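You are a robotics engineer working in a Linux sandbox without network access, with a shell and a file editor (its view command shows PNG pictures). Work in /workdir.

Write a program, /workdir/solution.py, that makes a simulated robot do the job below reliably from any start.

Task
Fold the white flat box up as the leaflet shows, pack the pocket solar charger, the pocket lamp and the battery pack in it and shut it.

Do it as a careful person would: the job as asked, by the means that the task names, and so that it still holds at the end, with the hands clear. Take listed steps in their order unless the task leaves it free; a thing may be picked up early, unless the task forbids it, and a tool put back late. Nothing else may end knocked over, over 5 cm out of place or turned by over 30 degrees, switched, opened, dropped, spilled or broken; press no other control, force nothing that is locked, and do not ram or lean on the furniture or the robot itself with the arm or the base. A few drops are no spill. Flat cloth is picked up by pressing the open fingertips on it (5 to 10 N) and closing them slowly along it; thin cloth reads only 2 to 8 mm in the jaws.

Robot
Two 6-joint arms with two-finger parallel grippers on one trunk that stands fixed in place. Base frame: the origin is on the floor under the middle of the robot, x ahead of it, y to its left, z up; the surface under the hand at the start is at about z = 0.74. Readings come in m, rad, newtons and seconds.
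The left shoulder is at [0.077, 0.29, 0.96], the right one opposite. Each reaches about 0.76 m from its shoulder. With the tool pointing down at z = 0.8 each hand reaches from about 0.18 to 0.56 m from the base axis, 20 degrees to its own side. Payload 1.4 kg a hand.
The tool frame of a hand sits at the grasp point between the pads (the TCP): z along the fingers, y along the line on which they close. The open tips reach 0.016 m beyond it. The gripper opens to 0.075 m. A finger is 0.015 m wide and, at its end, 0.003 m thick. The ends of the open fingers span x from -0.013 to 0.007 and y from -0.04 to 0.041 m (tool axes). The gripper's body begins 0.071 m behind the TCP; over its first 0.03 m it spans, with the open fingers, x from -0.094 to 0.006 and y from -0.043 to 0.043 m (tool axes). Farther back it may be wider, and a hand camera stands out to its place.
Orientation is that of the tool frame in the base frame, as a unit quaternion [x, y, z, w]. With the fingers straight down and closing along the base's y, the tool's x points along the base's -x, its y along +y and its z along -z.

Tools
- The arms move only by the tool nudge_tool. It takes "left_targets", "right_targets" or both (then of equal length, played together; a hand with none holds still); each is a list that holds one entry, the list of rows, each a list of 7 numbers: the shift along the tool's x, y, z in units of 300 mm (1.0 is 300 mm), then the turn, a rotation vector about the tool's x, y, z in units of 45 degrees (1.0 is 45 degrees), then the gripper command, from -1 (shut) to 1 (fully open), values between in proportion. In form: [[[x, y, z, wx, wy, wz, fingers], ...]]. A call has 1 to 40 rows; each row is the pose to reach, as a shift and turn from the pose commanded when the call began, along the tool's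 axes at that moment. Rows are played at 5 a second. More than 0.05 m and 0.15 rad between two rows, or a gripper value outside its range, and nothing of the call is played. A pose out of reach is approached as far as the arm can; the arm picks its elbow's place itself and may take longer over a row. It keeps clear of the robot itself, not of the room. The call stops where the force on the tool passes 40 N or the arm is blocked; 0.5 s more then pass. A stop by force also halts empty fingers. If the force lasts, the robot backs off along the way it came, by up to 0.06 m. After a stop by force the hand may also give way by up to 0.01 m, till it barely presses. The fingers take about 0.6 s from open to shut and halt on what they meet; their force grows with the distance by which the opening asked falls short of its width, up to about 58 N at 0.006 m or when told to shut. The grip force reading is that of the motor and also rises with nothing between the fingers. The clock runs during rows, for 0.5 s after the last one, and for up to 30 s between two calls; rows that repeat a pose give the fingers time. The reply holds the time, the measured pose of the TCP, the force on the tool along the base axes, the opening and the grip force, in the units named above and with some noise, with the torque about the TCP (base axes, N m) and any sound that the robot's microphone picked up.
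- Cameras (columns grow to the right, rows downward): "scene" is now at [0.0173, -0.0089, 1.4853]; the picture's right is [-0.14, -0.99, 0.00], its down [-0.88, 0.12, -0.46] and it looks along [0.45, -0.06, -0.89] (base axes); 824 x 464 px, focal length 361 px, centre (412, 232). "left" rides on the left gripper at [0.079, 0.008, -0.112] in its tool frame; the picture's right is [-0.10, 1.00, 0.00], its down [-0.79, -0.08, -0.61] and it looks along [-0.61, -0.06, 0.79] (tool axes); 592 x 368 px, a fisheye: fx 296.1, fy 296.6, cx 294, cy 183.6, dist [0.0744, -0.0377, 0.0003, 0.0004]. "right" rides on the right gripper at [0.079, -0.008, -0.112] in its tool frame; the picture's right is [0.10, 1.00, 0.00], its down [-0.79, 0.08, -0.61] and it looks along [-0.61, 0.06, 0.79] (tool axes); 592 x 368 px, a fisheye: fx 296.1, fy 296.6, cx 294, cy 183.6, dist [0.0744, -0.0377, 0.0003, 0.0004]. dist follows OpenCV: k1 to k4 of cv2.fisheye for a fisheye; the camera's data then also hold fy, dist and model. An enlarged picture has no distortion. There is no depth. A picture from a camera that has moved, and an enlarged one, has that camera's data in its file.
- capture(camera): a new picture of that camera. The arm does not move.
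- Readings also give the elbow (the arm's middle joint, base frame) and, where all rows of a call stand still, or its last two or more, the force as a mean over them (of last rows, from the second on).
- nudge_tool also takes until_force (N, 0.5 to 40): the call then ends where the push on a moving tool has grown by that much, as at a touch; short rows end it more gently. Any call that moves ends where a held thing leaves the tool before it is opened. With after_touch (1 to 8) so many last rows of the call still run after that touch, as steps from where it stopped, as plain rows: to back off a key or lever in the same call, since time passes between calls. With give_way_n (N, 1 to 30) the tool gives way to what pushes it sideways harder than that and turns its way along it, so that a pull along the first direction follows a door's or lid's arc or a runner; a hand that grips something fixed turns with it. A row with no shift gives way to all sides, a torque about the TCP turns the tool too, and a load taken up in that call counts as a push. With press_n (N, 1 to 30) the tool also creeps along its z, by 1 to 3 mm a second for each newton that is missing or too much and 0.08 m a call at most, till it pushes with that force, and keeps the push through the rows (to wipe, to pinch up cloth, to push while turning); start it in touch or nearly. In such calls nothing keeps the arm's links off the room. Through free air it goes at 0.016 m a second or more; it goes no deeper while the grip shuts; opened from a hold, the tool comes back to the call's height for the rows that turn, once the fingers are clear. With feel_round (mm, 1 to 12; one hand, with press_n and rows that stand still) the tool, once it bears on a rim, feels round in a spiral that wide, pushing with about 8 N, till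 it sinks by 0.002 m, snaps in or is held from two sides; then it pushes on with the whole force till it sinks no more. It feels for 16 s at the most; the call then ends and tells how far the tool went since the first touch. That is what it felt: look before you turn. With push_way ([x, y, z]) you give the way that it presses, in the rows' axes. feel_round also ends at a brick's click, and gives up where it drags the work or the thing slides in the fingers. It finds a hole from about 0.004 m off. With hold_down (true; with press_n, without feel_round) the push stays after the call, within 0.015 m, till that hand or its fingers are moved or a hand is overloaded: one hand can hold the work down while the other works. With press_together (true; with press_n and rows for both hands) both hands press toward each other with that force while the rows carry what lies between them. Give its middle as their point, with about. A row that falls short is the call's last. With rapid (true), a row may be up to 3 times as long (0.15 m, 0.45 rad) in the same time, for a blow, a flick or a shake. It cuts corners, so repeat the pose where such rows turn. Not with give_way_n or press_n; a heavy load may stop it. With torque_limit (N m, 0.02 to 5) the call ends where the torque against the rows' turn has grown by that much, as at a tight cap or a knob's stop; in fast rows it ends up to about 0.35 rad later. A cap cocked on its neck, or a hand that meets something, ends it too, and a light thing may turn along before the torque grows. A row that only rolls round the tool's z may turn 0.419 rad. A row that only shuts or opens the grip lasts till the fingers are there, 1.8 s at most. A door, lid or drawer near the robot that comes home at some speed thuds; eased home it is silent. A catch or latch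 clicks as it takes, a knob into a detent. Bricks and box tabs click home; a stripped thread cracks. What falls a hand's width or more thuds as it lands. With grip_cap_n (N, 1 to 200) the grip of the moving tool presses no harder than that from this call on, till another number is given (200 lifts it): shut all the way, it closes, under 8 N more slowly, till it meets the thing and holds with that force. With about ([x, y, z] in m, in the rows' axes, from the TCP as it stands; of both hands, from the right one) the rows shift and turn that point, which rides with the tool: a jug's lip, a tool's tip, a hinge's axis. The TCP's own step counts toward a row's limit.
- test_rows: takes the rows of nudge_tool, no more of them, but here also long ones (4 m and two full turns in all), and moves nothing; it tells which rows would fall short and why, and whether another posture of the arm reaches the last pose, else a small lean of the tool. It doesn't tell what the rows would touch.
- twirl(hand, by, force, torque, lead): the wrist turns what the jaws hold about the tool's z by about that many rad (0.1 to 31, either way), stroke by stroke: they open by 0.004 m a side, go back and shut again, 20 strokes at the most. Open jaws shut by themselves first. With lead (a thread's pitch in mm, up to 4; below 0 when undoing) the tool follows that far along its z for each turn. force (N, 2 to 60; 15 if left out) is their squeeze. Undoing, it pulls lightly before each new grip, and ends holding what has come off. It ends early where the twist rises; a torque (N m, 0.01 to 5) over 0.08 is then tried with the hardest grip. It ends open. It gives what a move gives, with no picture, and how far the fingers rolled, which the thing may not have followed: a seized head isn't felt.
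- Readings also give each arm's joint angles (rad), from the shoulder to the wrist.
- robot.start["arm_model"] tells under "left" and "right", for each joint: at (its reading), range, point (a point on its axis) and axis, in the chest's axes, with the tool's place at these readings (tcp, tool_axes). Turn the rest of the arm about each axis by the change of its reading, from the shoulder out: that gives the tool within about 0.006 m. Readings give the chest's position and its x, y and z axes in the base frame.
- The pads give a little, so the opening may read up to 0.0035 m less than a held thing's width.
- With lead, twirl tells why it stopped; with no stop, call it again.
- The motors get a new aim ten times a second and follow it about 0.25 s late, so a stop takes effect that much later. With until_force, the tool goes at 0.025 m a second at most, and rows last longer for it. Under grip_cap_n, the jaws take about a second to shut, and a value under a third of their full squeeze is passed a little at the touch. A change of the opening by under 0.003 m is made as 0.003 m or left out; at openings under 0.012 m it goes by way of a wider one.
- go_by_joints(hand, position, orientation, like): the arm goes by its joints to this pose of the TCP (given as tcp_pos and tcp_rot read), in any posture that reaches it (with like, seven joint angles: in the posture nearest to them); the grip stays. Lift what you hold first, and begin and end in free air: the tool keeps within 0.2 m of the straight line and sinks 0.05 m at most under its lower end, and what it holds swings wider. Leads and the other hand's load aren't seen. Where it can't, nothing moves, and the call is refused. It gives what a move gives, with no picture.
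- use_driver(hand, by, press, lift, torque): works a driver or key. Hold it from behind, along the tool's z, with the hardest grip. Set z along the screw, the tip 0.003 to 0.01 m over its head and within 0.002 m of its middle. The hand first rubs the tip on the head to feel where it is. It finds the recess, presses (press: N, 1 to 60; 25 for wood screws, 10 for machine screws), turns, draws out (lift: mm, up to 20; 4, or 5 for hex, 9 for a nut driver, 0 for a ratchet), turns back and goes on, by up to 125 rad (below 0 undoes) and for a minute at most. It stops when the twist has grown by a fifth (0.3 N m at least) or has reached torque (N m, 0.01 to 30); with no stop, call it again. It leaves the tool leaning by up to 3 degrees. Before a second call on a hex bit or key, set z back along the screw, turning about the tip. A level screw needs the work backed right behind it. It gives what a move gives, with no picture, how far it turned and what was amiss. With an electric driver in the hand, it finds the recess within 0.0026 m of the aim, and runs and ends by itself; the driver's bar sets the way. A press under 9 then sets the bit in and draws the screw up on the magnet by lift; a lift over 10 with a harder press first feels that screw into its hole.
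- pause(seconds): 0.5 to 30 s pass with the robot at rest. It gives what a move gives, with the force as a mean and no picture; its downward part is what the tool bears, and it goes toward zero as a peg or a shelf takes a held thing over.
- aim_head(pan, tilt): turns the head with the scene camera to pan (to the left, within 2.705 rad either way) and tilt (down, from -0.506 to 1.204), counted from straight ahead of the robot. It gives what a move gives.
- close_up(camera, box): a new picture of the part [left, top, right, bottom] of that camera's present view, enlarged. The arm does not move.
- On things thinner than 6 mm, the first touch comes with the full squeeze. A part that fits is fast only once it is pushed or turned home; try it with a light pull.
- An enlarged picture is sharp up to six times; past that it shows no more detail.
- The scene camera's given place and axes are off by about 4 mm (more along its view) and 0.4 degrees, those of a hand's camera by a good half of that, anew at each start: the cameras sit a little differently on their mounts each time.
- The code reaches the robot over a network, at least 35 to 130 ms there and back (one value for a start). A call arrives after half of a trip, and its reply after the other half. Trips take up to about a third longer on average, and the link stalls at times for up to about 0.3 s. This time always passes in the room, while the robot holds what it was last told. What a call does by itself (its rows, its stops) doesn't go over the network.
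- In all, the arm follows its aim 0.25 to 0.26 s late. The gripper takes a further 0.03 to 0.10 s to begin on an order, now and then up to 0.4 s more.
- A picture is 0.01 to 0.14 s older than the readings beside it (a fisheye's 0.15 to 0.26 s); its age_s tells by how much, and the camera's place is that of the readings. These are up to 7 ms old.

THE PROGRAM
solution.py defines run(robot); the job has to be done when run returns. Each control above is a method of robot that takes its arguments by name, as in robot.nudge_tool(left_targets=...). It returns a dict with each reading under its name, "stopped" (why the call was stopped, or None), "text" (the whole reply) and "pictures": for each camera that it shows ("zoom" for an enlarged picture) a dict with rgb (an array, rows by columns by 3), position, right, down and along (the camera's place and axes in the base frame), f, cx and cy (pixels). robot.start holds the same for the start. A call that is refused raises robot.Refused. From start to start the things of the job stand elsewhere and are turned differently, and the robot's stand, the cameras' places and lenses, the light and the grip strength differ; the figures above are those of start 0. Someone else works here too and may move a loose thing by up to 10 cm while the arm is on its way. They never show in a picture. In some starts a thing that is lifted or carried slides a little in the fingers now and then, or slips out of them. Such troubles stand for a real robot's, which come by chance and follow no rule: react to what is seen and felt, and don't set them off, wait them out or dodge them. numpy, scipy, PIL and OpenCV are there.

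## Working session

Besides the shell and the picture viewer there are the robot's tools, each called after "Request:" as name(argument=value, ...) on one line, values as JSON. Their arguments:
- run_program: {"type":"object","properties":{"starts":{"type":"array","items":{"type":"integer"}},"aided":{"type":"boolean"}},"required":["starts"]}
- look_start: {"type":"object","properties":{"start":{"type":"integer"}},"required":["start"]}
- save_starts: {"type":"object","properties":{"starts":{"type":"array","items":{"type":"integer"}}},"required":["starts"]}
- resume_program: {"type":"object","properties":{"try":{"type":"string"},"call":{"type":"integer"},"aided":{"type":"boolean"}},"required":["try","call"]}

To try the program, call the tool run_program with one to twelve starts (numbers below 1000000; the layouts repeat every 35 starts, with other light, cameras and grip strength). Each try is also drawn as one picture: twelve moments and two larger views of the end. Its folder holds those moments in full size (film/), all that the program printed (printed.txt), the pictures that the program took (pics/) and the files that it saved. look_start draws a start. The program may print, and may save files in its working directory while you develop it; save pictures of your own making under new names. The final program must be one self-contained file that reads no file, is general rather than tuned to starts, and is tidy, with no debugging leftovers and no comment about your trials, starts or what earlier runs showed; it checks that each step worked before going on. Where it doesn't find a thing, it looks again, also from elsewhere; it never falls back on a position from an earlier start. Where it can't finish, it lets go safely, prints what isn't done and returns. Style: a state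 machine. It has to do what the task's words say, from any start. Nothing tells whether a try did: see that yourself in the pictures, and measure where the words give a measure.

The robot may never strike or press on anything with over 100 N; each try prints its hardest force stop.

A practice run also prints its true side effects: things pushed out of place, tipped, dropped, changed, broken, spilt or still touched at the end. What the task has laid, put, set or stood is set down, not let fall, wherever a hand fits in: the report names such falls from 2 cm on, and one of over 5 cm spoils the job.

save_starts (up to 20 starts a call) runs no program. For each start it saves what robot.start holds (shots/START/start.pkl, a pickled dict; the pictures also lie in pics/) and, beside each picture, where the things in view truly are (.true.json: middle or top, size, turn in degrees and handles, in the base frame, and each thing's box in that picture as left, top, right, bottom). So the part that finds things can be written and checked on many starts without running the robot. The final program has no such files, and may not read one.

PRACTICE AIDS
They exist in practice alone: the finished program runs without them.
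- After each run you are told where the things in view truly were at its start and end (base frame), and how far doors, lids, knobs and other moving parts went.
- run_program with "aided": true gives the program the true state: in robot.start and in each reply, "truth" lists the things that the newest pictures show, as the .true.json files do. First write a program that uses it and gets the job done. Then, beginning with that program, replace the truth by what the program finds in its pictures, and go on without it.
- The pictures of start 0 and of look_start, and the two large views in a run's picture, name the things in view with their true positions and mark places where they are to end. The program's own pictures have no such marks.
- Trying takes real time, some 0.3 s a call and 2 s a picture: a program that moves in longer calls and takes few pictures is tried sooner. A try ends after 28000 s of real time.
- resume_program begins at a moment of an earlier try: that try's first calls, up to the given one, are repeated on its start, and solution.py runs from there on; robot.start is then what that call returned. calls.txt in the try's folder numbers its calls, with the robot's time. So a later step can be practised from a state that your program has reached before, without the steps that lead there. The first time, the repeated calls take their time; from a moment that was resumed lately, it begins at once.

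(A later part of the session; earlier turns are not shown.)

```bash
cd /workdir; cat dev/core.py
```

```text
import re
from collections import namedtuple

import cv2
import numpy as np
from scipy.spatial.transform import Rotation

TABLE = 740.0
HANDS = ("left", "right")
OTHER = {"left": "right", "right": "left"}


def vec(*a):
    return np.array(a, float)


def unit(v):
    return np.asarray(v, float) / np.linalg.norm(v)


def turn(rotvec):
    return cv2.Rodrigues(np.asarray(rotvec, float))[0]


def turn_of(matrix):
    return Rotation.from_matrix(matrix).as_rotvec()


def rx(degrees):
    return turn([np.radians(degrees), 0, 0])


def ry(degrees):
    return turn([0, np.radians(degrees), 0])


def rz(degrees):
    return turn([0, 0, np.radians(degrees)])


def cosd(degrees):
    return np.cos(np.radians(degrees))


def sind(degrees):
    return np.sin(np.radians(degrees))


def wrap(degrees):
    return (degrees + 180) % 360 - 180


DOWN = np.diag([-1.0, 1.0, -1.0])
MIRROR = np.diag([1.0, -1.0, 1.0])
TIP = vec(0, 0, 16)

Way = namedtuple("Way", "p R gap force", defaults=(None, None, None, (0, 0, 0)))


class Trouble(Exception):
    """A step did not go as planned."""


class Arm:
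    """One arm: its kinematics, what it was last told, and what it last read."""

    JOINTS = [0, 1, 3, 4, 5, 6]
    STIFFNESS = vec(80, 80, 80, 10, 10, 10) * 1000
    FRICTION = vec(3.5, 5, 3, 3.5, 4, 3.5) / 1000

    def __init__(self, name, start):
        model = start["arm_model"][name]
        chest = np.array(start["chest position"]) * 1000
        self.name = name
        self.home = np.array(model["at"])[self.JOINTS]
        self.points = np.array(model["point"])[self.JOINTS] * 1000 + chest
        self.axes = np.array([unit(a) for a in np.array(model["axis"])[self.JOINTS]])
        self.limits = np.array(model["range"])[self.JOINTS]
        self.tcp = np.array(model["tcp"]) * 1000 + chest
        u, _, v = np.linalg.svd(np.array(model["tool_axes"]).T)
        self.tool = u @ v
        self.errors = np.zeros(18)
        self.read(start)
        self.gap = self.width
        self.restart()

    def read(self, reply):
        self.read_p = np.array(reply[self.name + "_tcp_pos"]) * 1000
        self.read_R = Rotation.from_quat(reply[self.name + "_tcp_rot"]).as_matrix()
        self.read_q = np.array(reply[self.name + "_joint angles"])[self.JOINTS]
        self.push = -np.array(reply[self.name + "_ft_force"])
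        self.width = reply[self.name + "_grip_width"] * 1000

    def restart(self):
        """Take the measured pose as the commanded one, as the robot does after a stop."""
        self.told = (self.read_p, self.read_R)
        self.q = self.joints()
        self.heading = np.zeros(6)
        self.aim = Way(*self.true_tip(self.q), self.gap, np.zeros(3))

    def anchor(self, share=0.8):
        """Commands are relative and drift: in free air, take up what the readings differ from the plan."""
        p, R = self.chain(self.q)[:2]
        self.told = (self.told[0] + share * (self.read_p - p), turn(share * turn_of(self.read_R @ R.T)) @ self.told[1])

    def chain(self, q):
        R, t, points, axes = np.eye(3), np.zeros(3), [], []
        for point, axis, angle in zip(self.points, self.axes, q - self.home):
            points.append(R @ point + t)
            axes.append(R @ axis)
            step = turn(axis * angle)
            t, R = t + R @ (point - step @ point), R @ step
        return R @ self.tcp + t, R @ self.tool, np.array(points), np.array(axes)

    def inverse(self, p, R, q, offset=0):
        for _ in range(40):
            at, facing, points, axes = self.chain(q + offset)
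            miss = np.r_[p - at, 200 * turn_of(R @ facing.T)]
            if np.linalg.norm(miss) < 0.02:
                break
            J = np.r_[np.cross(axes, at - points).T, 200 * axes.T]
            step = np.linalg.solve(J.T @ J + 10 * np.eye(6), J.T @ miss)
            q = np.clip(q + step * min(1, 0.4 / abs(step).max()), *self.limits.T)
        return q, np.linalg.norm(miss)

    def joints(self):
        return self.inverse(self.read_p, self.read_R, self.read_q)[0]

    def true_tip(self, q, errors=None):
        e = self.errors if errors is None else errors
        p, R = self.chain(q + e[:6])[:2]
        mount, foot = turn(e[9:12]), self.points[0]
        return foot + e[6:9] + mount @ (p + R @ TIP - foot), mount @ R

    def tip(self):
        return self.true_tip(self.joints())[0]

    def solve(self, p, R, q):
        e = self.errors
        mount, foot = turn(e[9:12]), self.points[0]
        return self.inverse(foot + mount.T @ (p - R @ TIP - e[6:9] - foot), mount.T @ R, q, e[:6])

    def plan(self, ways, step):
        """Commands (TCP position, rotation, opening) that lead the fingertip through the ways."""
        commands, last, q, heading = [], self.aim, self.q, self.heading
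        for way in ways:
            way = Way(*(np.asarray(old if new is None else new, float) for old, new in zip(last, way)))
            spin = turn_of(last.R.T @ way.R)
            n = int(np.ceil(max(np.linalg.norm(way.p - last.p) / step, np.linalg.norm(spin) / 0.135,
                                np.linalg.norm(way.force - last.force) / 5, 1) - 1e-9))
            for share in np.arange(1, n + 1) / n:
                p, force = last.p + share * (way.p - last.p), last.force + share * (way.force - last.force)
                before = q
                q, miss = self.solve(p, last.R @ turn(spin * share), q)
                if miss > 6:
                    raise Trouble("the %s hand cannot reach %s" % (self.name, p.round()))
                heading = np.clip(heading + (q - before) / self.FRICTION, -1, 1)
                at, R, points, axes = self.chain(q)
                lead = np.cross(axes, at + R @ TIP - points) @ force / self.STIFFNESS + heading * self.FRICTION
                commands.append((*self.chain(np.clip(q + lead, *self.limits.T))[:2], float(way.gap)))
            last = way
        return commands, (last, q, heading)

    def rows(self, commands):
        p, R = self.told
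        return [[*map(float, R.T @ (q - p) / 300), *map(float, turn_of(R.T @ S) / (np.pi / 4)),
                 float(np.clip(gap / 37.5 - 1, -1, 1))] for q, S, gap in commands]


def between(a, b, share):
    return a[0] + share * (b[0] - a[0]), a[1] @ turn(share * turn_of(a[1].T @ b[1])), b[2]


def strides(a, b):
    return int(np.ceil(max(np.linalg.norm(b[0] - a[0]) / 49, np.linalg.norm(turn_of(a[1].T @ b[1])) / 0.148, 1)))


class Body:
    """Both arms behind one interface."""

    def __init__(self, robot):
        self.robot = robot
        self.arms = {h: Arm(h, robot.start) for h in HANDS}
        self.heard = ""

    def call(self, name, **arguments):
        reply = getattr(self.robot, name)(**arguments)
        if "left_tcp_pos" in reply:
            for arm in self.arms.values():
                arm.read(reply)
        self.heard += " ".join(line for line in reply["text"].split("\n") if "click" in line)
        return reply

    def wait(self, seconds):
        self.call("pause", seconds=seconds)

    def move(self, step=45, **ways):
        """Lead the fingertips through their ways together. A hand without ways keeps its pose and its push."""
        plans = {h: self.arms[h].plan(w, step) for h, w in ways.items() if w}
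        count = max(len(commands) for commands, _ in plans.values())
        standing = {h: (*arm.told, arm.gap) for h, arm in self.arms.items()}
        todo = {h: plans[h][0] + plans[h][0][-1:] * (count - len(plans[h][0])) for h in plans}
        stops = 0
        while count:
            rows, origin = {h: [] for h in todo}, []
            last = {h: self.arms[h].told for h in todo}
            for i in range(count):
                n = max(strides(last[h], todo[h][i]) for h in todo)
                far = max(np.linalg.norm(turn_of(self.arms[h].told[1].T @ todo[h][i][1])) for h in todo)
                if origin and (len(origin) + n > 40 or far > 2.9):
                    break
                for h in todo:
                    rows[h] += [between(last[h], todo[h][i], k / n) for k in range(1, n + 1)]
                    last[h] = todo[h][i]
                origin += [i] * n
            reply = self.call("nudge_tool", **{h + "_targets": [self.arms[h].rows(rows[h])] for h in rows})
            done = origin[-1] + 1
            for h in rows:
                self.arms[h].told, self.arms[h].gap = last[h][:2], last[h][2]
            if reply["stopped"] or "out of reach" in reply["text"]:
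                why = reply["stopped"] or reply["text"].split("out of reach")[1].split("\n")[0]
                stops += 1
                if not reply["stopped"] or "blocked" in why or stops > 2:
                    for arm in self.arms.values():
                        arm.restart()
                    raise Trouble(why)
                row = re.search(r"row (\d+)", why)
                done = origin[min(int(row.group(1)), len(origin)) - 1] if row else done - 1
                for h, arm in self.arms.items():
                    arm.told = (arm.read_p, arm.read_R)
                    todo.setdefault(h, [standing[h]] * count)
            todo, count = {h: commands[done:] for h, commands in todo.items()}, count - done
        for h, (_, state) in plans.items():
            self.arms[h].aim, self.arms[h].q, self.arms[h].heading = state


class Frame:
    """A place on the table: x, y and the heading of the u axis. With side = 1, v is mirrored."""

    def __init__(self, x, y, yaw, side=-1):
        self.x, self.y, self.yaw, self.side = x, y, yaw, side
        self.origin = vec(x, y, TABLE)
        self.flip = MIRROR if side > 0 else np.eye(3)
        self.axes = rz(yaw) @ self.flip

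    def half(self, side):
        return Frame(self.x, self.y, self.yaw, side)

    def base(self, p):
        return self.origin + np.asarray(p, float) @ self.axes.T

    def local(self, p):
        return (p - self.origin) @ self.axes

    def ways(self, ways):
        return [Way(None if w.p is None else self.base(w.p), None if w.R is None else self.axes @ w.R @ self.flip,
                    w.gap, self.axes @ vec(*w.force)) for w in (Way(*w) for w in ways)]
```

```bash
cd /workdir; cat dev/dv.py; cat dev/ik.py; cat dev/sk.py
```

```text
import sys,os,pickle; sys.path.insert(0,'/workdir/dev')
from core import *
np.set_printoptions(precision=1,suppress=True,linewidth=200)
SHORT={'right side':'rs','left side':'ls','right front ear':'rfe','left front ear':'lfe','right back ear':'rbe','left back ear':'lbe','front wall':'fw','wall top':'wt','inner wall':'iw','back wall':'bw','lid':'lid','right lid wing':'rw','left lid wing':'lw','lid flap':'fl'}
CAL={'left':vec(0.2,0.3,0.5,3.7,-0.4,-2.0, 19.7,2.2,-4.2, 0.8,-0.8,0),'right':vec(0.2,-0.1,0.5,0,0.9,-0.1, 3.6,1.4,-3.3, -0.1,-0.4,0)}
HAND={-1:'right',1:'left'}
class Dev(Body):
    def __init__(s,robot):
        Body.__init__(s,robot); s.n=0; s.truth={}; s.note(robot.start); s.scene={k:v for k,v in robot.start['pictures']['scene'].items() if k!='rgb'}
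        for h,a in s.arms.items():
            c=CAL[h]; a.errors[:12]=np.r_[np.radians(c[:6]),c[6:9],np.radians(c[9:])]; a.restart()
        s.find()
    def note(s,r):
        for t in r.get('truth') or []: s.truth[t['name'].replace('white flat box ','')]=t
    def call(s,name,**kw):
        r=Body.call(s,name,**kw); s.n+=1; s.note(r)
        if r.get('stopped'): print(' STOP',s.n,r['stopped'][:90])
        for l in r['text'].split('\n'):
            if any(k in l.lower() for k in('click','sound','thud')): print(' TEXT',l[:200])
        return r
    def find(s):
        t=s.truth['white flat box']; s.box=Frame(t['centre'][0]*1000,t['centre'][1]*1000,t['yaw']+90)
    def ang(s,*keys):
        a={SHORT[k]:t['now'] for k,t in s.truth.items() if k in SHORT}
        return ' '.join('%s %.0f'%(k,a[k]) for k in (keys or a) if k in a)
    def rep(s,h,tag='',*keys):
        t=s.truth['white flat box']; f=lambda v:'(%.0f %.0f %.0f)'%tuple(v); d=s.box.local(vec(*t['centre'])*1000); dy=wrap(t['yaw']+90-s.box.yaw)
        mvd='' if abs(d[:2]).max()<1.5 and not t['tilt'] and abs(dy)<0.6 else 'box %s %.0f %s'%(f(d),dy,t['tilt'])
        print(tag,f(s.box.local(s.arms[h].tip())),'F',f(s.arms[h].push@s.box.axes),s.ang(*keys),mvd)
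        if abs(d[:2]).max()>30: raise Trouble('box moved')
    def go(s,h,ways,side=-1,step=45): s.move(step=step,**{h:s.box.half(side).ways(ways)})
    def look(s,half=170,at=(20,0,20)):
        c=s.scene; d=s.box.base(at)/1000-c['position']; z=d@c['along']; u=c['cx']+c['f']*(d@c['right'])/z; v=c['cy']+c['f']*(d@c['down'])/z
        hh=c['f']*half/1000/z; hw=hh*824/464; u=np.clip(u,hw,824-hw); v=np.clip(v,hh,464-hh)
        return s.call('close_up',camera='scene',box=[int(u-hw),int(v-hh),int(u+hw),int(v+hh)])
    def ck(s,name):
        os.makedirs('ck',exist_ok=True); pickle.dump({k:v for k,v in s.__dict__.items() if k!='robot'},open('ck/%s.pkl'%name,'wb')); print('CK',name,'call',s.n)
def exp(f,ck=None):
    def run(robot):
        if ck: b=Dev.__new__(Dev); b.__dict__.update(pickle.load(open('/workdir/runs/%s.pkl'%ck.replace(':','/ck/'),'rb'))); b.robot=robot
        else: b=Dev(robot)
        try: f(b)
        except Trouble as e: print('TROUBLE at call',b.n,e); b.look()
    return run
def tool(z,x):
    z=unit(z); x=unit(vec(*x)-z*(z@vec(*x))); return np.c_[x,np.cross(z,x),z]
def dry(f,ck=None,box=None):
    """plan only: reach, platform and arm-to-arm clearance"""
    from ik import posture,ARMS,ST
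    class Dry(Dev):
        def call(s,name,**kw): return {'text':'','stopped':None}
        def find(s): pass
        def rep(s,*a): pass
        def ck(s,*a): pass
        def move(s,step=45,**ways):
            path={}
            for h,w in ways.items():
                a=s.arms[h]; cmds,st=a.plan(w,step); a.aim,a.q,a.heading=st; path[h]=cmds; a.told=cmds[-1][:2]; a.gap=cmds[-1][2]
                a.read_p,a.read_R=a.chain(a.q)[:2]; a.read_q=a.q
            s.n+=1; n=max(map(len,path.values())); S={}; s.rows=getattr(s,'rows',0)+n+3
            for h,a in s.arms.items():
                c=path.get(h) or [(*a.told,0)]; c=c+c[-1:]*(n-len(c)); R=np.array([x[1] for x in c]); p=np.array([x[0] for x in c])+R@TIP
                q,m,E,P3,W,nn=posture(a,p,R); T=lambda *v:p+R@vec(*v)
                S[h]=np.stack([T(0,0,-30),T(-25,0,-85),T(-70,0,-85),T(-44,0,-130),T(85,0,-136),T(30,0,-136),W+nn*10,W-nn*45,P3,P3*.75+E*.25,P3*.5+E*.5,P3*.25+E*.75,E],1)
                rad=vec(14,38,38,33,17,10,34,34,42,36,40,45,60); low=S[h][...,2]-rad<915; x=np.where(low,S[h][...,0]-rad,999).min()
                if h in path and (m.min()<4 or x<175): print('  ! call',s.n,h,'margin %.0f x %.0f'%(m.min(),x),p[m.argmin()],np.degrees(q[m.argmin()]))
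            d=(np.linalg.norm(S['left'][:,:,None]-S['right'][:,None],axis=-1)-rad-rad[:,None]).min()
            if d<30: print('  ! call',s.n,'arms %.0f'%d)
    b=Dry.__new__(Dry); b.__dict__.update(pickle.load(open('/workdir/runs/%s.pkl'%ck.replace(':','/ck/'),'rb'))); Dev.find(b)
    if box: b.box=Frame(*box)
    try: f(b)
    except Trouble as e: print('TROUBLE after call',b.n,e)
    print('dry end',b.n,'seconds',b.rows/5)
def both(name,f,ck):
    if name=='__main__': dry(f,ck)
    return exp(f,ck)
import sys,pickle; sys.path.insert(0,'/workdir/dev')
from core import *
np.set_printoptions(precision=1,suppress=True,linewidth=200)
ST=pickle.load(open('/workdir/shots/28/start.pkl','rb'))
ARMS={h:Arm(h,ST) for h in HANDS}
def posture(arm,p,R):
    """closed form: joint angles, margin (deg), elbow, wrist pitch point, wrist centre, j5 axis"""
    W=p-R@vec(44,0,182.3); d=W-arm.points[0]; az=np.arctan2(d[...,1],d[...,0]); c,s=np.cos(az),np.sin(az); o=0*c
    r,t=np.stack([c,s,o],-1),np.stack([-s,c,o],-1); up=vec(0,0,1); z=R[...,2]
    pitch=np.arctan2((z*r).sum(-1),z[...,2])%(2*np.pi); link=r*np.sin(pitch)[...,None]+up*np.cos(pitch)[...,None]
    q5=np.arccos(np.clip(-(z*t).sum(-1),-1,1)); n=np.cross(t,link)
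    q6=np.arctan2((R[...,1]*n).sum(-1),(R[...,0]*n).sum(-1))
    P3=W-74*link; S=arm.points[0]+20*r+vec(0,0,40.9); e=P3-S; D=np.linalg.norm(e,axis=-1); a,b=264,252.3
    bend=np.arccos(np.clip((D*D-a*a-b*b)/(2*a*b),-1,1)); q2=np.arctan2((e*r).sum(-1),e[...,2])-np.arctan2(b*np.sin(bend),a+b*np.cos(bend)); q3=bend+np.arctan2(60.1,245.1)
    q=np.stack([-az,q2,q3,pitch-q2-q3,q5,q6],-1); E=S+a*(r*np.sin(q2)[...,None]+up*np.cos(q2)[...,None])
    m=np.minimum(np.minimum(q-arm.limits[:,0],arm.limits[:,1]-q).min(-1),np.where(D<a+b,bend-.35,-1))
    return q,np.degrees(m),E,P3,W,n
if __name__=='__main__':
    a=ARMS['left']; rng=np.random.default_rng(0)
    for i in range(4):
        q=a.home+rng.normal(0,.35,6); p,R,P,X=a.chain(q); print(np.degrees(q),np.degrees(posture(a,p+R@TIP,R)[0]),P[4]-posture(a,p+R@TIP,R)[4],X[4]@posture(a,p+R@TIP,R)[5])
    for n in (0,3,22,33):
        S=pickle.load(open('/workdir/shots/%d/start.pkl'%n,'rb')); print(S['chest position'],S['chest axes'],[Arm(h,S).chain(vec(0,0,0,0,np.pi/2,0))[0] for h in HANDS])
from dv import *
def press(b,h,at,R,force,side=-1):
    p=vec(*at); b.go(h,[(p+vec(0,0,75),R,0),(p+vec(0,0,10),)],side); b.go(h,[(p,),(p,None,None,force)],side,step=4)
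def leave(b,h,rise=75):
    p=b.arms[h].aim.p; b.move(**{h:[Way(p),Way(p+vec(0,0,rise))]})
def park(b,h):
    b.move(**{h:[Way(vec(330,230 if h=='left' else -260,TABLE+130),DOWN)]})
def side(b,s,push=13,top=16):
    h=HAND[s]; k=h[0]+'s'; go=lambda w,**kw:b.go(h,w,s,**kw); R=rx(5)@DOWN
    go([((0,-152,100),R,0),((0,-152,10),)])
    go([((0,-152,-1),R,0,(0,0,-2)),((0,-143,-1),R,0,(0,1,-3)),((0,-141,-1),R,0,(0,5,-4)),((0,-139,-1),R,0,(0,push,-3))],step=4)
    lift=lambda z:((0,-92-np.sqrt(45**2-z*z),z),R,0,(0,push,2))
    go([lift(z) for z in (2,5,9,13,17)]); b.rep(h,'lift',k); z=17
    for i in range(4):
        m=b.arms[h].tip()[2]-TABLE
        if m>21: break
        z+=1+0.3*(25-m); go([lift(z)]); b.rep(h,'lift',k)
    R=rx(40)@DOWN
    go([(),((0,-160,25),),((0,-155,8),R)]); b.rep(h,'off',k)
    go([((0,-152,0),R,0,(0,0,-1)),((0,-135,0),R,0,(0,2,-1)),((0,-125,18),R,0,(0,3,3))],step=6)
    def arc(a,f=4,r=33):
        n=vec(0,sind(a),cosd(a)); return (vec(0,-96.5-r*cosd(a),1.5+r*sind(a))-n*3.5,R,0,n*f)
    go([arc(a) for a in (60,75,90,105,120,135)]+[arc(150,8),arc(150,top),arc(150,top)],step=12); b.rep(h,'over',k,h[0]+'fe'); b.wait(6)
    go([arc(x,0) for x in (150,120,90)]+[((0,-130,35),),((0,-130,90),)],step=25); b.rep(h,'off',k,h[0]+'fe')
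def ear(b,s,e,top=142,r=38,z=27,tilt=18):
    h=HAND[s]; k=h[0]+'s'; ke=h[0]+('fe' if e<0 else 'be'); go=lambda w,**kw:b.go(h,w,s,**kw)
    def at(a,w,z=z,yaw=None):
        f=lambda a:vec(e*cosd(a),sind(a),0); d=f(a if yaw is None else yaw)
        return (vec(e*53.2,-99,z)+r*f(a),tool(d*sind(tilt)-vec(0,0,cosd(tilt)),-d),w)
    y0=38 if e<0 else 0
    if e<0: go([at(0,50,90,90)])
    go([at(0,55,90,y0),at(0,55,z,y0)]); go([at(5,35,z,y0),at(15,22,z,max(y0,15)),at(38,6)]+[at(x,6) for x in np.linspace(50,top,8)]); b.rep(h,top,k,ke)
    b.wait(5)
    go([at(top,9)]+[at(x,9) for x in np.linspace(top,95,4)]+[at(90,26),at(90,26),at(90,26,90)],step=25); b.rep(h,'off',k,ke)
def shift(b,h,name,to,width):
    t=b.truth[name]; p=vec(*t['centre'])*1000; yaw=wrap(2*(t['yaw']+90))/2; R=rz(yaw)@DOWN; p[2]=TABLE+4
    q=vec(to[0],to[1],TABLE+5); S=rz(to[2])@DOWN; up=vec(0,0,50)
    b.move(**{h:[Way(p+up*2,R,width+22),Way(p+up/2)]}); b.move(**{h:[Way(p),Way(),Way(gap=width-5),Way(),Way(),Way()]},step=10); print('grip',b.arms[h].width)
    b.move(**{h:[Way(p+up),Way(q+up,S),Way(q+up/4)]}); b.move(**{h:[Way(q),Way(),Way(gap=width+16),Way(),Way()]},step=6); b.move(**{h:[Way(q+2*up)]})
def carry(b,h,to,side,tilt=28,u=10,lift=0):
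    R=ry(-tilt)@DOWN; F=b.box; p=(u,-97,24)
    b.go(h,[((u,-100,90),R,30),((u,-100,24),)],side); b.rep(h,'at','rbe'); b.go(h,[(p,None,0),(),(),()],side); b.rep(h,'w%.0f'%b.arms[h].width,'rbe'); p=(u,-97,27); n=int(max(abs(wrap(to[2]-F.yaw))/7,np.hypot(to[0]-F.x,to[1]-F.y)/12,2)); W=[]
    for t in np.arange(1,n+1)/n:
        G=Frame(F.x+t*(to[0]-F.x),F.y+t*(to[1]-F.y),F.yaw+t*wrap(to[2]-F.yaw),side); W+=G.ways([(p,R)])
    b.move(**{h:W}); b.box=Frame(*to); b.rep(h,'there','rbe'); b.move(**{h:G.ways([((u,-97,24),),(),(None,None,30),(),(),((u,-100,90),)])}); park(b,h); b.box=Frame(*to); b.look(); b.find(); print('carried',b.box.x,b.box.y,b.box.yaw,b.ang())
def hinge(F,u,v,yaw=0,side=-1):
    p=F.half(side).base((u,v,0)); return Frame(p[0],p[1],F.yaw+yaw*(-side),side)
def tr(b,h,H,K,off=0):
    p=H.local(b.arms[h].tip())-off; F=b.arms[h].push@H.axes; print('[%.0f,%.0f F%.0f,%.0f %s]'%(p[1],p[2],F[1],F[2],b.ang(*K).replace(K[0]+' ','')),end=''); return p
def lift(b,h,H,L,P,K,tilt=0,to=33,G=22):
    R=rx(8)@ry(-tilt)@DOWN; off=R[:,1]*G/2
    go=lambda ws,**kw:b.move(**{h:H.ways([(vec(0,v,z)+off,R,G,(0,*f)) for v,z,f in ws])},**kw)
    go([(-L-12,100,(0,0)),(-L-12,10,(0,0))])
    go([(-L-10,-1,(0,-2)),(-L,-1,(1,-3)),(-L+2,-1,(5,-4)),(-L+5,-1,(P,-3))],step=4); z0=tr(b,h,H,K,off)[2]; a=0; z=0
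    for i in range(14):
        z+=L/11; go([(5-L*cosd(a),z,(P*np.interp(a,(16,35),(1,.6)),P*.18))]); p=tr(b,h,H,K,off); a=np.degrees(np.arcsin(np.clip((p[2]-z0)/L,-1,1)))
        if a>to or p[1]>20-L*cosd(a): break
    z=p[2]; go([(p[1]-3,z,(0,0)),(-L-14,z,(0,0)),(-L-14,max(z,45)+5,(0,0))]); tr(b,h,H,K,off); print()
def follow(b,h,H,ways,f,K,limit=14):
    f=vec(*f)
    for p,R in ways:
        b.move(**{h:H.ways([(p,R,0,f)])},step=8); f=f+(p-tr(b,h,H,K))*vec(0,.15,.3); f*=min(1,limit/np.linalg.norm(f))
    return f
def bend(b,h,H,L,F,K,top=18,amax=160,tilt=0,hold=6,lean=25):
    go=lambda w,**kw:b.move(**{h:H.ways(w)},**kw); R=lambda lean:rx(lean)@ry(-tilt)@DOWN
    go([((0,-L-14,45),R(lean),0),((0,-L-12,8),)])
    go([((0,-L-6,0),None,0,(0,0,-1)),((0,-L+4,0),None,0,(0,.5*F,-1))],step=6); tr(b,h,H,K); r=.66*L
    def arc(a): return (vec(0,-r*cosd(a)-3.5*sind(a),1.5+r*sind(a)-2*cosd(a)*(a<90)),R(np.interp(a,(55,90),(lean,15))))
    f=follow(b,h,H,[(vec(0,-L*cosd(a)+5.5,L*sind(a)-12),R(lean)) for a in (25,36,47)]+[arc(a) for a in (60,75,90,105,120,135,148)],(0,F,0),K)
    p=arc(amax)[0]; go([(p,None,0,vec(0,f[1]*.6,f[2]))]); go([(p,None,0,(0,f[1]*.5,-top))]*2,step=8); tr(b,h,H,K); b.wait(hold)
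    go([(p,)]+[arc(x) for x in (120,90)]+[((0,-30,35),),((0,-30,90),)],step=25); tr(b,h,H,K); print()
def tipover(b,h,o,H,p,R,K,tilt=0,to=45,roll=1):
    """p,R: pinch of the other hand in the hinge frame"""
    b.move(**{h:H.ways([((0,-20,90),rx(25)@ry(-tilt)@DOWN,0),((0,-20,12),)])}); b.move(**{h:H.ways([((0,-20,3),),((0,-20,3),None,None,(0,0,-18))])},step=6)
    go=lambda w,**kw:b.move(**{o:H.ways(w)},**kw); p=vec(*p); up=vec(0,0,65); c=vec(0,0,1.5)
    go([(p+up,R,34),(),(p,),(None,None,0),(),(),()])
    at=lambda a:(c+rx(a)@(p-c),rx(a*roll)@R,0,rx(a)@vec(0,0,min(a/8,1.5)))
    go([at(a) for a in np.linspace(0,to,7)[1:]],step=15); b.wait(2); b.rep(o,'tipped',*K)
    go([at(a) for a in np.linspace(to,0,7)[1:]]+[(),(None,None,34),(),(),(p+up,)],step=20); leave(b,h,45); b.rep(o,'back',*K)
def squeeze(b,s,top=151,hold=4):
    h=HAND[s]; k=h[0]+'be'; go=lambda w,**kw:b.go(h,w,s,**kw)
    def at(a,z=26,clear=0):
        n=vec(sind(a),-cosd(a),0); inner=vec(53.2,-96.5,z)+36*vec(cosd(a),sind(a),0)+n*(2+clear); outer=vec(22+clear,-99-clear*2,z); d=inner-outer
        return ((inner+outer)/2,rz(np.degrees(np.arctan2(-d[0],d[1])))@DOWN,np.linalg.norm(d))
    go([at(62,90,5),(),at(62,26,5)]); go([at(a) for a in (75,90,105,120,135,150,top)]+[(),()]); b.rep(h,'sq w%.0f'%b.arms[h].width,k,h[0]+'s'); b.wait(hold)
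    go([at(a,26,3) for a in (135,110,90,75)]+[(),at(75,90,3)]); b.rep(h,'off',k,h[0]+'s')
def hold(b,h,H,v,force=(0,-4,-20),z0=45,tilt=0):
    b.move(**{h:H.ways([((0,v,95),rx(-25)@ry(-tilt)@DOWN,0),((0,v,z0),)])}); b.move(**{h:H.ways([((0,v,3),),((0,v,3),None,None,force)])},step=6)
def pinchfold(b,h,H,K,a0=45,top=120,rp=14,tilt=0,flip=0,home=None):
    go=lambda w,**kw:b.move(**{h:H.ways(w)},**kw); R=lambda lean:rx(lean)@ry(-tilt)@rz(flip)@DOWN
    at=lambda a,g=0:((0,-rp*cosd(a),1.5+rp*sind(a)),R(90-a),g)
    go([at(a) for a in np.linspace(a0,top,7)[1:]]+[()]); b.rep(h,'top',*K); b.wait(2)
    rest=.62*(top-12)+3; go([at(a) for a in np.linspace(top,rest,4)[1:]])
    if home: swing(b,h,H,home,rest); H=home
    go([(),at(rest,30),(),((0,-rp*cosd(rest)-12,55),)]); b.rep(h,'off',*K)
def pushover(b,h,H,K,top=158,N=28,tilt=0,flip=0,hold=5,vi=46,r=24):
    go=lambda w,**kw:b.move(**{h:H.ways(w)},**kw); I=vec(0,vi,3)
    def at(o,F=N,dz=0):
        d=I-vec(0,*o); lam=np.degrees(np.arctan2(-d[2],d[1])); return ((I+vec(0,*o))/2+vec(0,0,dz),rx(-lam)@ry(-tilt)@rz(flip)@DOWN,np.linalg.norm(d),(0,0,-F))
    arc=lambda a:(-r*cosd(a)-1.5*sind(a),1.5+r*sind(a)-1.5*cosd(a))
    go([at((-26,16),0,55),at((-26,16),0,8)]); go([at((-26,16),0),at((-26,16))],step=5); b.rep(h,'down',*K)
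    go([at((-18,17))]+[at(arc(a)) for a in (75,90,105,105)]); b.rep(h,'105 w%.0f'%b.arms[h].width,*K)
    go([at(arc(a)) for a in [*np.linspace(105,top,5)[1:],top,top]]); b.rep(h,'top w%.0f'%b.arms[h].width,*K); b.wait(hold)
    go([at(arc(a)) for a in (135,110,85,60,60)]+[at(arc(60),0),at(arc(60),0,70)]); b.rep(h,'off',*K)
def qe(b,h):
    a=b.arms[h]; print(' qe',h[0],((a.q-a.joints())*1000).round(),a.heading.round(1),(a.tip()-a.aim.p).round())
GRIP=rz(90)@DOWN
def haul(b,o,to,R=GRIP,at=(-53,-62)):
    """pinch a wall and carry the box; the pinch stays"""
    F=b.box; p=(*at,26)
    b.go(o,[((*at,90),R,36),((*at,60),)]); settle(b,o); b.go(o,[(p,),(p,None,0),(),(),()]); n=int(max(abs(wrap(to[2]-F.yaw))/7,np.hypot(to[0]-F.x,to[1]-F.y)/15,2)); W=[]
    for t in np.arange(1,n+1)/n: W+=Frame(F.x+t*(to[0]-F.x),F.y+t*(to[1]-F.y),F.yaw+t*wrap(to[2]-F.yaw)).ways([((*at,28),R)])
    b.move(**{o:W}); b.box=Frame(*to); b.rep(o,'hauled','wt'); b.find()
def let(b,o,dz=0):
    p=b.arms[o].aim.p-vec(0,0,dz); b.move(**{o:[Way(p),Way(),Way(gap=36),Way(),Way(),Way(p+vec(0,0,65))]})
def acquire(b,h,o,H,K,flip=0,tilt=0,lift=22,lean=45):
    go=lambda w,**kw:b.move(**{h:H.ways(w)},**kw); R=lambda lean:rx(lean)@ry(-tilt)@rz(flip)@DOWN; p0=b.arms[o].aim.p; zh=lift
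    b.move(**{o:[Way(p0+vec(0,0,lift))],h:H.ways([((0,-55,90),R(20),40),((0,-50,zh),R(lean))])}); K=K[1:]
    go([((0,-13,zh),)],step=12); b.rep(h,'in',*K)
    go([(None,None,g) for g in (28,16,0,0,0,0)]); b.rep(h,'w%.1f'%b.arms[h].width,*K)
    b.move(**{o:[Way(p0-vec(0,0,2))],h:H.ways([((0,-14*sind(lean),1.5+14*cosd(lean)),)])},step=8); let(b,o); park(b,o)
def settle(b,h):
    for i in range(2): b.arms[h].anchor(); b.move(**{h:[Way()]})
def holdtop(b,F=15):
    R=ry(-35)@rz(90)@DOWN
    b.go('left',[((-70,0,110),R,0),((-54,0,62),)]); settle(b,'left'); qe(b,'left')
    p=vec(-51,0,49); b.go('left',[(p,),(p,None,None,(0,0,-F))],step=4); b.rep('left','held','wt')
def setlid(b,K):
    h='right'; go=lambda w,**kw:b.go(h,w,**kw); c=vec(56.5,0,1.5); a0=90-b.truth['right lid wing']['now']
    w=lambda a,g:(c+ry(-a)@(vec(165,-92-16*sind(a0),1.5+16*cosd(a0))-c),ry(20-a)@rx(a0*.6)@rz(180)@DOWN,g,ry(-a)@vec(0,0,1.5*(a>0)))
    go([(w(0,30)[0]+vec(20,-10,60),w(0,30)[1],40),w(0,40),w(0,0),w(0,0),w(0,0),w(0,0)]); b.rep(h,'w%.0f'%b.arms[h].width,*K)
    go([w(a,0) for a in (10,20,30,42,42,42,30,20,20)]+[w(20,40)]*3+[(w(20,40)[0]+vec(0,-10,50),)],step=20); b.rep(h,'set',*K)
def shut(b,K,first=True):
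    h='right'; go=lambda w,**kw:b.go(h,w,**kw); c=vec(56.5,0,1.5); S=lambda lean:ry(lean)@rz(90)@DOWN
    def back(a,r=122): n=vec(-sind(a),0,cosd(a)); return (c+r*vec(cosd(a),0,sind(a))-n*5,S(40),0,n*1.5)
    def top(a,f=2.5,r=76): n=vec(-cosd(a),0,-sind(a)); return (vec(56.5-r*sind(a),0,46.5+r*cosd(a))-n*4,S(40-a/5),0,n*f+vec(-1,0,0))
    if first:
        go([((235,0,110),S(25),0),((225,0,15),S(40)),((185,0,12),)]); b.rep(h,'under',*K)
        go([back(a) for a in (20,35,50,65,80,90)],step=20); b.rep(h,'up',*K); b.ck('up')
    for a,F in ((15,2.5),(30,3),(45,3.5),(58,4),(70,5),(80,6),(90,7)): go([top(a,F)],step=15); b.rep(h,a,*K)
    b.look(110,(0,0,40))
    go([top(90,15)]); b.rep(h,'F15',*K)
    b.wait(5); go([top(90,0),((-10,0,120),)],step=15); b.rep(h,'off',*K); leave(b,'left'); park(b,'left'); park(b,h); b.wait(10); b.look(110,(0,0,40)); print(b.ang()); b.ck('shut')
def tiltlid(b,K):
    h='right'; c=vec(56.5,0,1.5); S=lambda lean:ry(lean)@rz(90)@DOWN; e=vec(-58,0,0); p=vec(-53,-62,26)
    b.go('left',[(p+vec(0,0,64),GRIP,36),(p+vec(0,0,34),)]); settle(b,'left'); b.go('left',[(p,),(p,None,0),(),(),(),(e+ry(-7)@(p-e),ry(-7)@GRIP)])
    b.go(h,[((235,0,110),S(25),0),((225,0,12),S(40)),((185,0,8),)]); b.rep(h,'under',*K); b.go('left',[(p,GRIP,0,(0,0,-8))])
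    def back(a,r=125): n=vec(-sind(a),0,cosd(a)); return (c+r*vec(cosd(a),0,sind(a))-n*5,S(40),0,n*1.5)
    b.go(h,[back(a) for a in (15,30,45,60,60,60)],step=20); b.rep(h,'raised',*K); b.go(h,[back(a) for a in (40,20)]); b.go('left',[(p,)]); let(b,'left'); holdtop(b)
    b.go(h,[back(a) for a in (35,50,65,80,90)],step=20); b.rep(h,'up',*K); b.ck('up')
def swing(b,h,H,H2,a,rp=14,flip=0,tilt=16):
    W=[]
    for t in np.linspace(0,1,6)[1:]: W+=Frame(H.x+t*(H2.x-H.x),H.y+t*(H2.y-H.y),H.yaw+t*wrap(H2.yaw-H.yaw),H.side).ways([((0,-rp*cosd(a),2.5+rp*sind(a)),rx(90-a)@ry(-tilt)@rz(flip)@DOWN,0)])
    b.move(**{h:W})
def acquire(b,h,o,H,K,flip=0,tilt=0,lift=28,lean=42):
    go=lambda w,**kw:b.move(**{h:H.ways(w)},**kw); R=lambda lean:rx(lean)@ry(-tilt)@rz(flip)@DOWN; p0=b.arms[o].aim.p; zh=lift-3
    b.move(**{o:[Way(p0+vec(0,0,lift))],h:H.ways([((0,-60,90),R(20),54),((0,-58,zh),R(lean))])})
    for i in range(2):
        for a in b.arms.values(): a.anchor()
        b.move(left=[Way()],right=[Way()])
    go([((0,-12,zh),)],step=12); b.rep(h,'in',*K)
    go([(None,None,g) for g in (40,28,16,0,0,0,0,0)]); b.rep(h,'w%.1f'%b.arms[h].width,*K)
    b.move(**{o:[Way(p0-vec(0,0,2))],h:H.ways([((0,-16*sind(lean),1.5+16*cosd(lean)),)])},step=8); let(b,o); park(b,o)
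def pinchfold(b,h,H,K,a0=48,top=112,tilt=0,flip=0):
    go=lambda w,**kw:b.move(**{h:H.ways(w)},**kw); R=lambda lean:rx(lean)@ry(-tilt)@rz(flip)@DOWN; rp=16
    at=lambda a,g=0,F=2:((0,-rp*cosd(a),1.5+rp*sind(a)),R(90-a),g,(0,0,-F))
    go([at(a) for a in (60,75,90,90)]); rp=H.local(b.arms[h].tip())[2]-1; b.rep(h,'rp%.0f w%.1f'%(rp,b.arms[h].width),*K)
    go([at(a) for a in (100,top,top)]); b.wait(2); b.rep(h,'top',*K)
    rest=.62*(top-12)+3; go([at(a,0,1) for a in np.linspace(top,rest,4)[1:]]+[at(rest,0,0),at(rest,30,0),(),((0,-rp*cosd(rest)-12,55),)]); b.rep(h,'off',*K)
def pushover(b,h,H,K,top=158,N=28,tilt=0,flip=0,hold=5,vi=50,r=22):
    go=lambda w,**kw:b.move(**{h:H.ways(w)},**kw); I=vec(0,vi,3)
    def at(o,F=N,dz=0):
        d=I-vec(0,*o); lam=np.degrees(np.arctan2(-d[2],d[1])); return ((I+vec(0,*o))/2+vec(0,0,dz),rx(-lam)@ry(-tilt)@rz(flip)@DOWN,np.linalg.norm(d),(0,0,-F))
    arc=lambda a:(-r*cosd(a)-1.5*sind(a),1.5+r*sind(a)-1.5*cosd(a))
    go([at((-24,14),0,50),at((-24,14),0,8)]); go([at((-24,14),0),at((-24,14))],step=5)
    go([at((-17,16))]+[at(arc(a)) for a in (75,90,105)]+[at(arc(a)) for a in [*np.linspace(105,top,5)[1:],top,top]]); b.rep(h,'over w%.0f'%b.arms[h].width,*K); b.wait(hold)
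    go([at(arc(a)) for a in (110,85,60,60)]+[at(arc(60),0),at(arc(60),0,70)]); b.rep(h,'off',*K)
SS=lambda lean:ry(lean)@rz(90)@DOWN
def corner(bw,lid):
    d=lambda a:vec(cosd(a),0,sind(a)); return vec(56.5,0,1.5)+45*d(bw)+104.5*d(bw+lid)+1.5*d(bw+lid-90)
def vee(bw,lid,lean,g,F):
    ph=bw+lid; d=vec(cosd(ph),0,sind(ph)); e=vec(-cosd(lean),0,sind(lean))
    return (corner(bw,lid)-d*g*(e@d)+e*g/2,SS(lean),g,F)
def tuck2(b,K,push=(-70,-58,-48,-42)):
    h='right'; go=lambda w,**kw:b.go(h,w,**kw); R=ry(-45)@rz(90)@DOWN
    def top(a,f=2.5,r=70,fu=0): n=vec(-cosd(a),0,-sind(a)); return (vec(56.5-r*sind(a),0,46.5+r*cosd(a))-n*3,SS(25),0,n*f+vec(fu,0,0))
    go([top(64,3,66,1)],step=10); b.rep(h,64,*K); b.find()
    b.go('left',[((-110,0,100),R,0),((-85,0,73),)])
    for u,F in zip(push,(0,1,2,3)): b.go('left',[((u,0,72),R,0,(F,0,F*.2))],step=5); b.rep('left',u,*K)
    for a,z in ((72,63),(79,56)):
        b.move(step=5,right=b.box.ways([top(a,4.5,66,-1)]),left=b.box.ways([((-44,0,z),R,0,(3.5,0,0))])); b.rep('left',a,*K)
    b.go('left',[((-80,0,62),)]); b.rep('left','away',*K)
    for F in (6,15): go([top(90,F,72)],step=10); b.rep(h,'F%d'%F,*K)
    b.wait(5); go([top(90,0),((-10,0,120),)],step=15); b.rep(h,'off',*K); leave(b,'left'); park(b,'left'); park(b,h); b.wait(10); b.look(110,(0,0,40)); print(b.ang()); b.ck('shut')
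def pack(b,h,name,v,width,tilt=0,u=8,back=6):
    t=b.truth[name]; c=vec(*t['centre'])*1000; yaw=wrap(2*(t['yaw']+90))/2; I=Frame(c[0],c[1],yaw); R=ry(-tilt)@DOWN
    b.move(**{h:I.ways([((-back,0,100),R,width+22),((-back,0,35),)])}); settle(b,h)
    b.move(**{h:I.ways([((-back,0,4),),(),(None,None,width-5),(),(),()])},step=10); print('grip',b.arms[h].width)
    b.move(**{h:I.ways([((-back,0,75),)])+b.box.ways([((u-back,v,75),R),((u-back,v,55),)])}); settle(b,h); print(b.arms[h].push)
    b.go(h,[((u-back,v,15),)],step=20); b.go(h,[((u-back,v,6),),(),(None,None,width+7),(),(),((u-back,v,30),)],step=6); b.go(h,[((u-back,v,90),)])
    t=b.truth[name]; print(name,b.box.local(vec(*t['centre'])*1000),wrap(t['yaw']+90-b.box.yaw))
def sweep(b,K):
    h='right'; go=lambda w,**kw:b.go(h,w,**kw)
    def top(a,f=1.5,r=72): n=vec(-cosd(a),0,-sind(a)); return (vec(56.5-r*sind(a),0,46.5+r*cosd(a))-n*3,SS(40-a/4),0,n*f)
    for a in (0,15,30,45,56): go([top(a)],step=15); b.rep(h,a,*K)
def raiselid(b,K,relax=0):
    h='right'; c=vec(56.5,0,1.5); e=vec(-58,0,0); p=vec(-53,-62,28)
    b.go('left',[(p+vec(0,0,64),GRIP,28),(p+vec(0,0,28),)]); settle(b,'left'); b.go('left',[(p,),(p,None,0),(),(),(),(p,GRIP,0,(0,0,-8))]); b.rep('left','w%.1f'%b.arms['left'].width,'wt')
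    a0=b.truth['lid flap']['now']; q=vec(204.6+16*cosd(a0),0,1.5+16*sind(a0)); w=lambda a,g:(c+ry(-a)@(q-c),SS(90-a0-a*.6),g,ry(-a)@vec(0,0,1.2*(a>0)))
    b.go(h,[(q+vec(0,0,40)+45*vec(cosd(a0),0,sind(a0)),SS(90-a0),36),(q+32*vec(cosd(a0),0,sind(a0)),)]); settle(b,h); b.go(h,[w(0,36),w(0,0),(),(),()]); b.rep(h,'w%.1f'%b.arms[h].width,*K)
    if relax:
        for a0 in (75,50,relax,relax,relax,45,57): q=vec(204.6+16*cosd(a0),0,1.5+16*sind(a0)); b.go(h,[w(0,0)]); print(b.ang('fl'),end=' ')
    b.go(h,[w(a,0) for a in (12,24,36,50,50)],step=20); b.wait(2); b.rep(h,'50',*K); b.go(h,[w(a,0) for a in (36,24,24)]+[w(24,36)]*3+[(w(24,36)[0]+vec(15,0,45),),((250,0,100),SS(30),0),((245,0,25),SS(40)),((175,0,20),)]); b.rep(h,'under',*K); b.ck('under'); raise2(b,K)
def raise2(b,K):
    h='right'; c=vec(56.5,0,1.5); p=vec(-53,-62,28)
    def back(a,r=110,F=1.5): n=vec(-sind(a),0,cosd(a)); return (c+r*vec(cosd(a),0,sind(a))-n*5,SS(40),0,n*F)
    b.go(h,[back(a) for a in (15,30,45,60,75,90,97,97)],step=20); b.rep(h,'raised',*K); b.wait(4); b.go(h,[back(a,F=0) for a in (70,45)]); b.go('left',[(p,)]); let(b,'left'); b.find()
    R=ry(-18)@GRIP; b.go('left',[((-75,0,90),R,0),((-69,0,10),)]); b.go('left',[((-64,0,2),),((-64,0,0),None,None,(0,0,-15))],step=5); b.ck('stop')
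    b.go(h,[back(a) for a in (60,75,90)],step=20); b.rep(h,'up',*K); b.find()
    def top(a,f=1.5,r=66): n=vec(-cosd(a),0,-sind(a)); return (vec(56.5-r*sind(a),0,46.5+r*cosd(a))-n*3,SS(40-a/4),0,n*f)
    for a in (15,30,42): b.go(h,[top(a)],step=15); b.rep(h,a,*K); b.find()
    b.go('left',[((-64,0,0),ry(-40)@GRIP,0,(0,0,-15))])
    for a in (52,60): b.go(h,[top(a,2)],step=15); b.rep(h,a,*K)
    b.look(110,(0,0,40)); b.go('left',[((-68,0,0),),((-95,0,10),),((-100,0,70),)]); b.ck('swept')
def tuck3(b,K,s=17):
    h='right'; go=lambda w,**kw:b.go(h,w,**kw); R=ry(-48)@rz(90)@DOWN; d=lambda a:vec(cosd(a),0,sind(a))
    def top(a,f=2.5,r=66,fu=0): n=vec(-cosd(a),0,-sind(a)); return (vec(56.5-r*sind(a),0,46.5+r*cosd(a))-n*1,SS(25),0,n*f+vec(fu,0,0))
    def flap(a,th,F,off=3): n=d(a+th+180); return (vec(56.5,0,46.5)+103*d(a+90)+s*d(a+90+th)-n*off,R,0,n*F)
    b.find(); go([top(62,3)],step=10); b.rep(h,62,*K)
    b.go('left',[((-110,0,110),R,0),flap(62,55,0,20)])
    for th,F in ((62,0),(80,3),(95,5),(110,7)): b.go('left',[flap(62,th,F)],step=5); b.rep('left',th,*K)
    for a in (68,74,79):
        b.move(step=5,right=b.box.ways([top(a,4,66,-1.5)]),left=b.box.ways([flap(a,108,6.5)])); b.rep('left',a,*K)
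    b.go('left',[((-80,0,64),)]); b.rep('left','away',*K)
    for F in (6,15): go([top(90,F,72)],step=10); b.rep(h,'F%d'%F,*K)
    b.wait(5); go([top(90,0),((-10,0,120),)],step=15); b.rep(h,'off',*K); leave(b,'left'); park(b,'left'); park(b,h); b.wait(10); b.look(110,(0,0,40)); print(b.ang()); b.ck('shut')
ER=lambda a:vec(-sind(a),0,cosd(a))
EN=lambda a:vec(-cosd(a),0,-sind(a))
LP=lambda a,r,v,d:vec(56.5,v,46.5)+r*ER(a)+d*EN(a)
def wideV(a,vi,F=2,Fv=0,g=62,roll=18,r=66,fu=0):
    R=turn(-ER(a)*np.radians(roll))@ry(55-.6*a)@rz(180)@DOWN; e=R[:,1]*np.sign(-R[1,1])
    return (LP(a,r,vi,-3)+e*g/2,R,g,EN(a)*F+vec(fu,Fv,0))
def plate(a,v,Fv=0,F=0,roll=12): return (LP(a,62,v,18),turn(ER(a)*np.radians(roll))@ry(-10)@GRIP,0,EN(a)*F+vec(0,-Fv,0))
def liftlid(b,K):
    h='right'; c=vec(56.5,0,1.5); p=vec(-53,-62,28)
    b.go('left',[(p+vec(0,0,64),GRIP,28),(p+vec(0,0,28),)]); settle(b,'left'); b.go('left',[(p,),(p,None,0),(),(),(),(p,GRIP,0,(0,0,-8))])
    a0=57; q=vec(204.6+16*cosd(a0),0,1.5+16*sind(a0)); w=lambda a,g:(c+ry(-a)@(q-c),SS(90-a0-a*.6),g,ry(-a)@vec(0,0,1.2*(a>0)))
    b.go(h,[(q+vec(0,0,40)+45*vec(cosd(a0),0,sind(a0)),SS(90-a0),36),(q+32*vec(cosd(a0),0,sind(a0)),)]); settle(b,h); b.go(h,[w(0,36),w(0,0),(),(),()])
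    b.go(h,[w(a,0) for a in (12,24,36,50,50,50,50,36,24,24)]+[w(24,36)]*3+[(w(24,36)[0]+vec(15,0,45),),((250,0,100),SS(30),0),((245,0,25),SS(40)),((175,0,20),)],step=30)
    b.go(h,[back(a) for a in (15,30,45,60,75,90,97,97)],step=20); b.rep(h,'raised',*K); b.wait(3); b.go(h,[back(a,F=0) for a in (70,45)]); b.go('left',[(p,)]); let(b,'left'); b.find()
def back(a,r=110,F=1.5,v=0): n=vec(-sind(a),0,cosd(a)); return (vec(56.5,v,1.5)+r*vec(cosd(a),0,sind(a))-n*5,SS(40),0,n*F)
def wingsin(b,K):
    h='right'; R=ry(-18)@GRIP; b.go('left',[((-80,-20,90),R,0),((-72,-20,10),)]); b.go('left',[((-64,-20,2),),((-64,-20,0),None,None,(0,0,-15))],step=5)
    b.go(h,[back(a,v=-25) for a in (45,60,75,90)]+[(LP(a,66,-35,-3),SS(40),0,EN(a)*2) for a in (12,25)],step=20); b.rep(h,'up',*K); b.find()
    b.go(h,[wideV(32,-52,2.5,g=g) for g in (0,20,40,62)],step=20); b.rep(h,'V',*K)
    b.go('left',[((-66,-20,0),),((-95,-20,10),),((-100,0,80),),((-40,135,130),plate(35,0)[1]),plate(35,125)]); settle(b,'left'); b.rep('left','by',*K); b.find(); b.ck('by')
    two=lambda r,l,**kw:b.move(right=b.box.ways(r),left=b.box.ways(l),**kw)
    two([wideV(35,-40,2.5,2),wideV(35,-29,2.5,6),wideV(35,-29,2.5,6)],[plate(35,107,2),plate(35,95,6),plate(35,95,6)],step=6); b.rep('left','in',*K); b.look(110,(0,0,40))
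    for a in (45,54,62): two([wideV(a,-29,3,6,fu=-1)],[plate(a,95,6,.5)],step=6); b.rep('left',a,*K)
    two([wideV(62,-40,3.5),wideV(62,-52,3.5)],[plate(62,107),plate(62,125)],step=10); b.rep(h,'out',*K); b.find(); b.ck('wings in')
def tuck4(b,K,s=19):
    h='right'; R=ry(-48)@rz(90)@DOWN; d=lambda a:vec(cosd(a),0,sind(a))
    def flap(a,th,F,off=3): n=d(a+th+180); return (vec(56.5,20,46.5)+103*d(a+90)+s*d(a+90+th)-n*off,R,0,n*F)
    b.go('left',[((-60,130,120),),((-110,20,110),R,0),flap(62,50,0,20)])
    for th,F in ((62,0),(80,2),(95,3.5),(105,4.5)): b.go('left',[flap(62,th,F)],step=5); b.rep('left',th,*K)
    for a in (68,74,79):
        b.move(step=5,right=b.box.ways([wideV(a,-52,5,fu=-1.5)]),left=b.box.ways([flap(a,103,4.5)])); b.rep('left',a,*K)
    b.go('left',[((-80,20,64),)]); b.rep('left','away',*K)
    for F in (8,16): b.go(h,[wideV(90,-52,F)],step=10); b.rep(h,'F%d'%F,*K)
    b.wait(5); b.go(h,[wideV(90,-52,0),((0,-85,120),)],step=15); b.rep(h,'off',*K); leave(b,'left'); park(b,'left'); park(b,h); b.wait(10); b.look(110,(0,0,40)); print(b.ang()); b.ck('shut')
```

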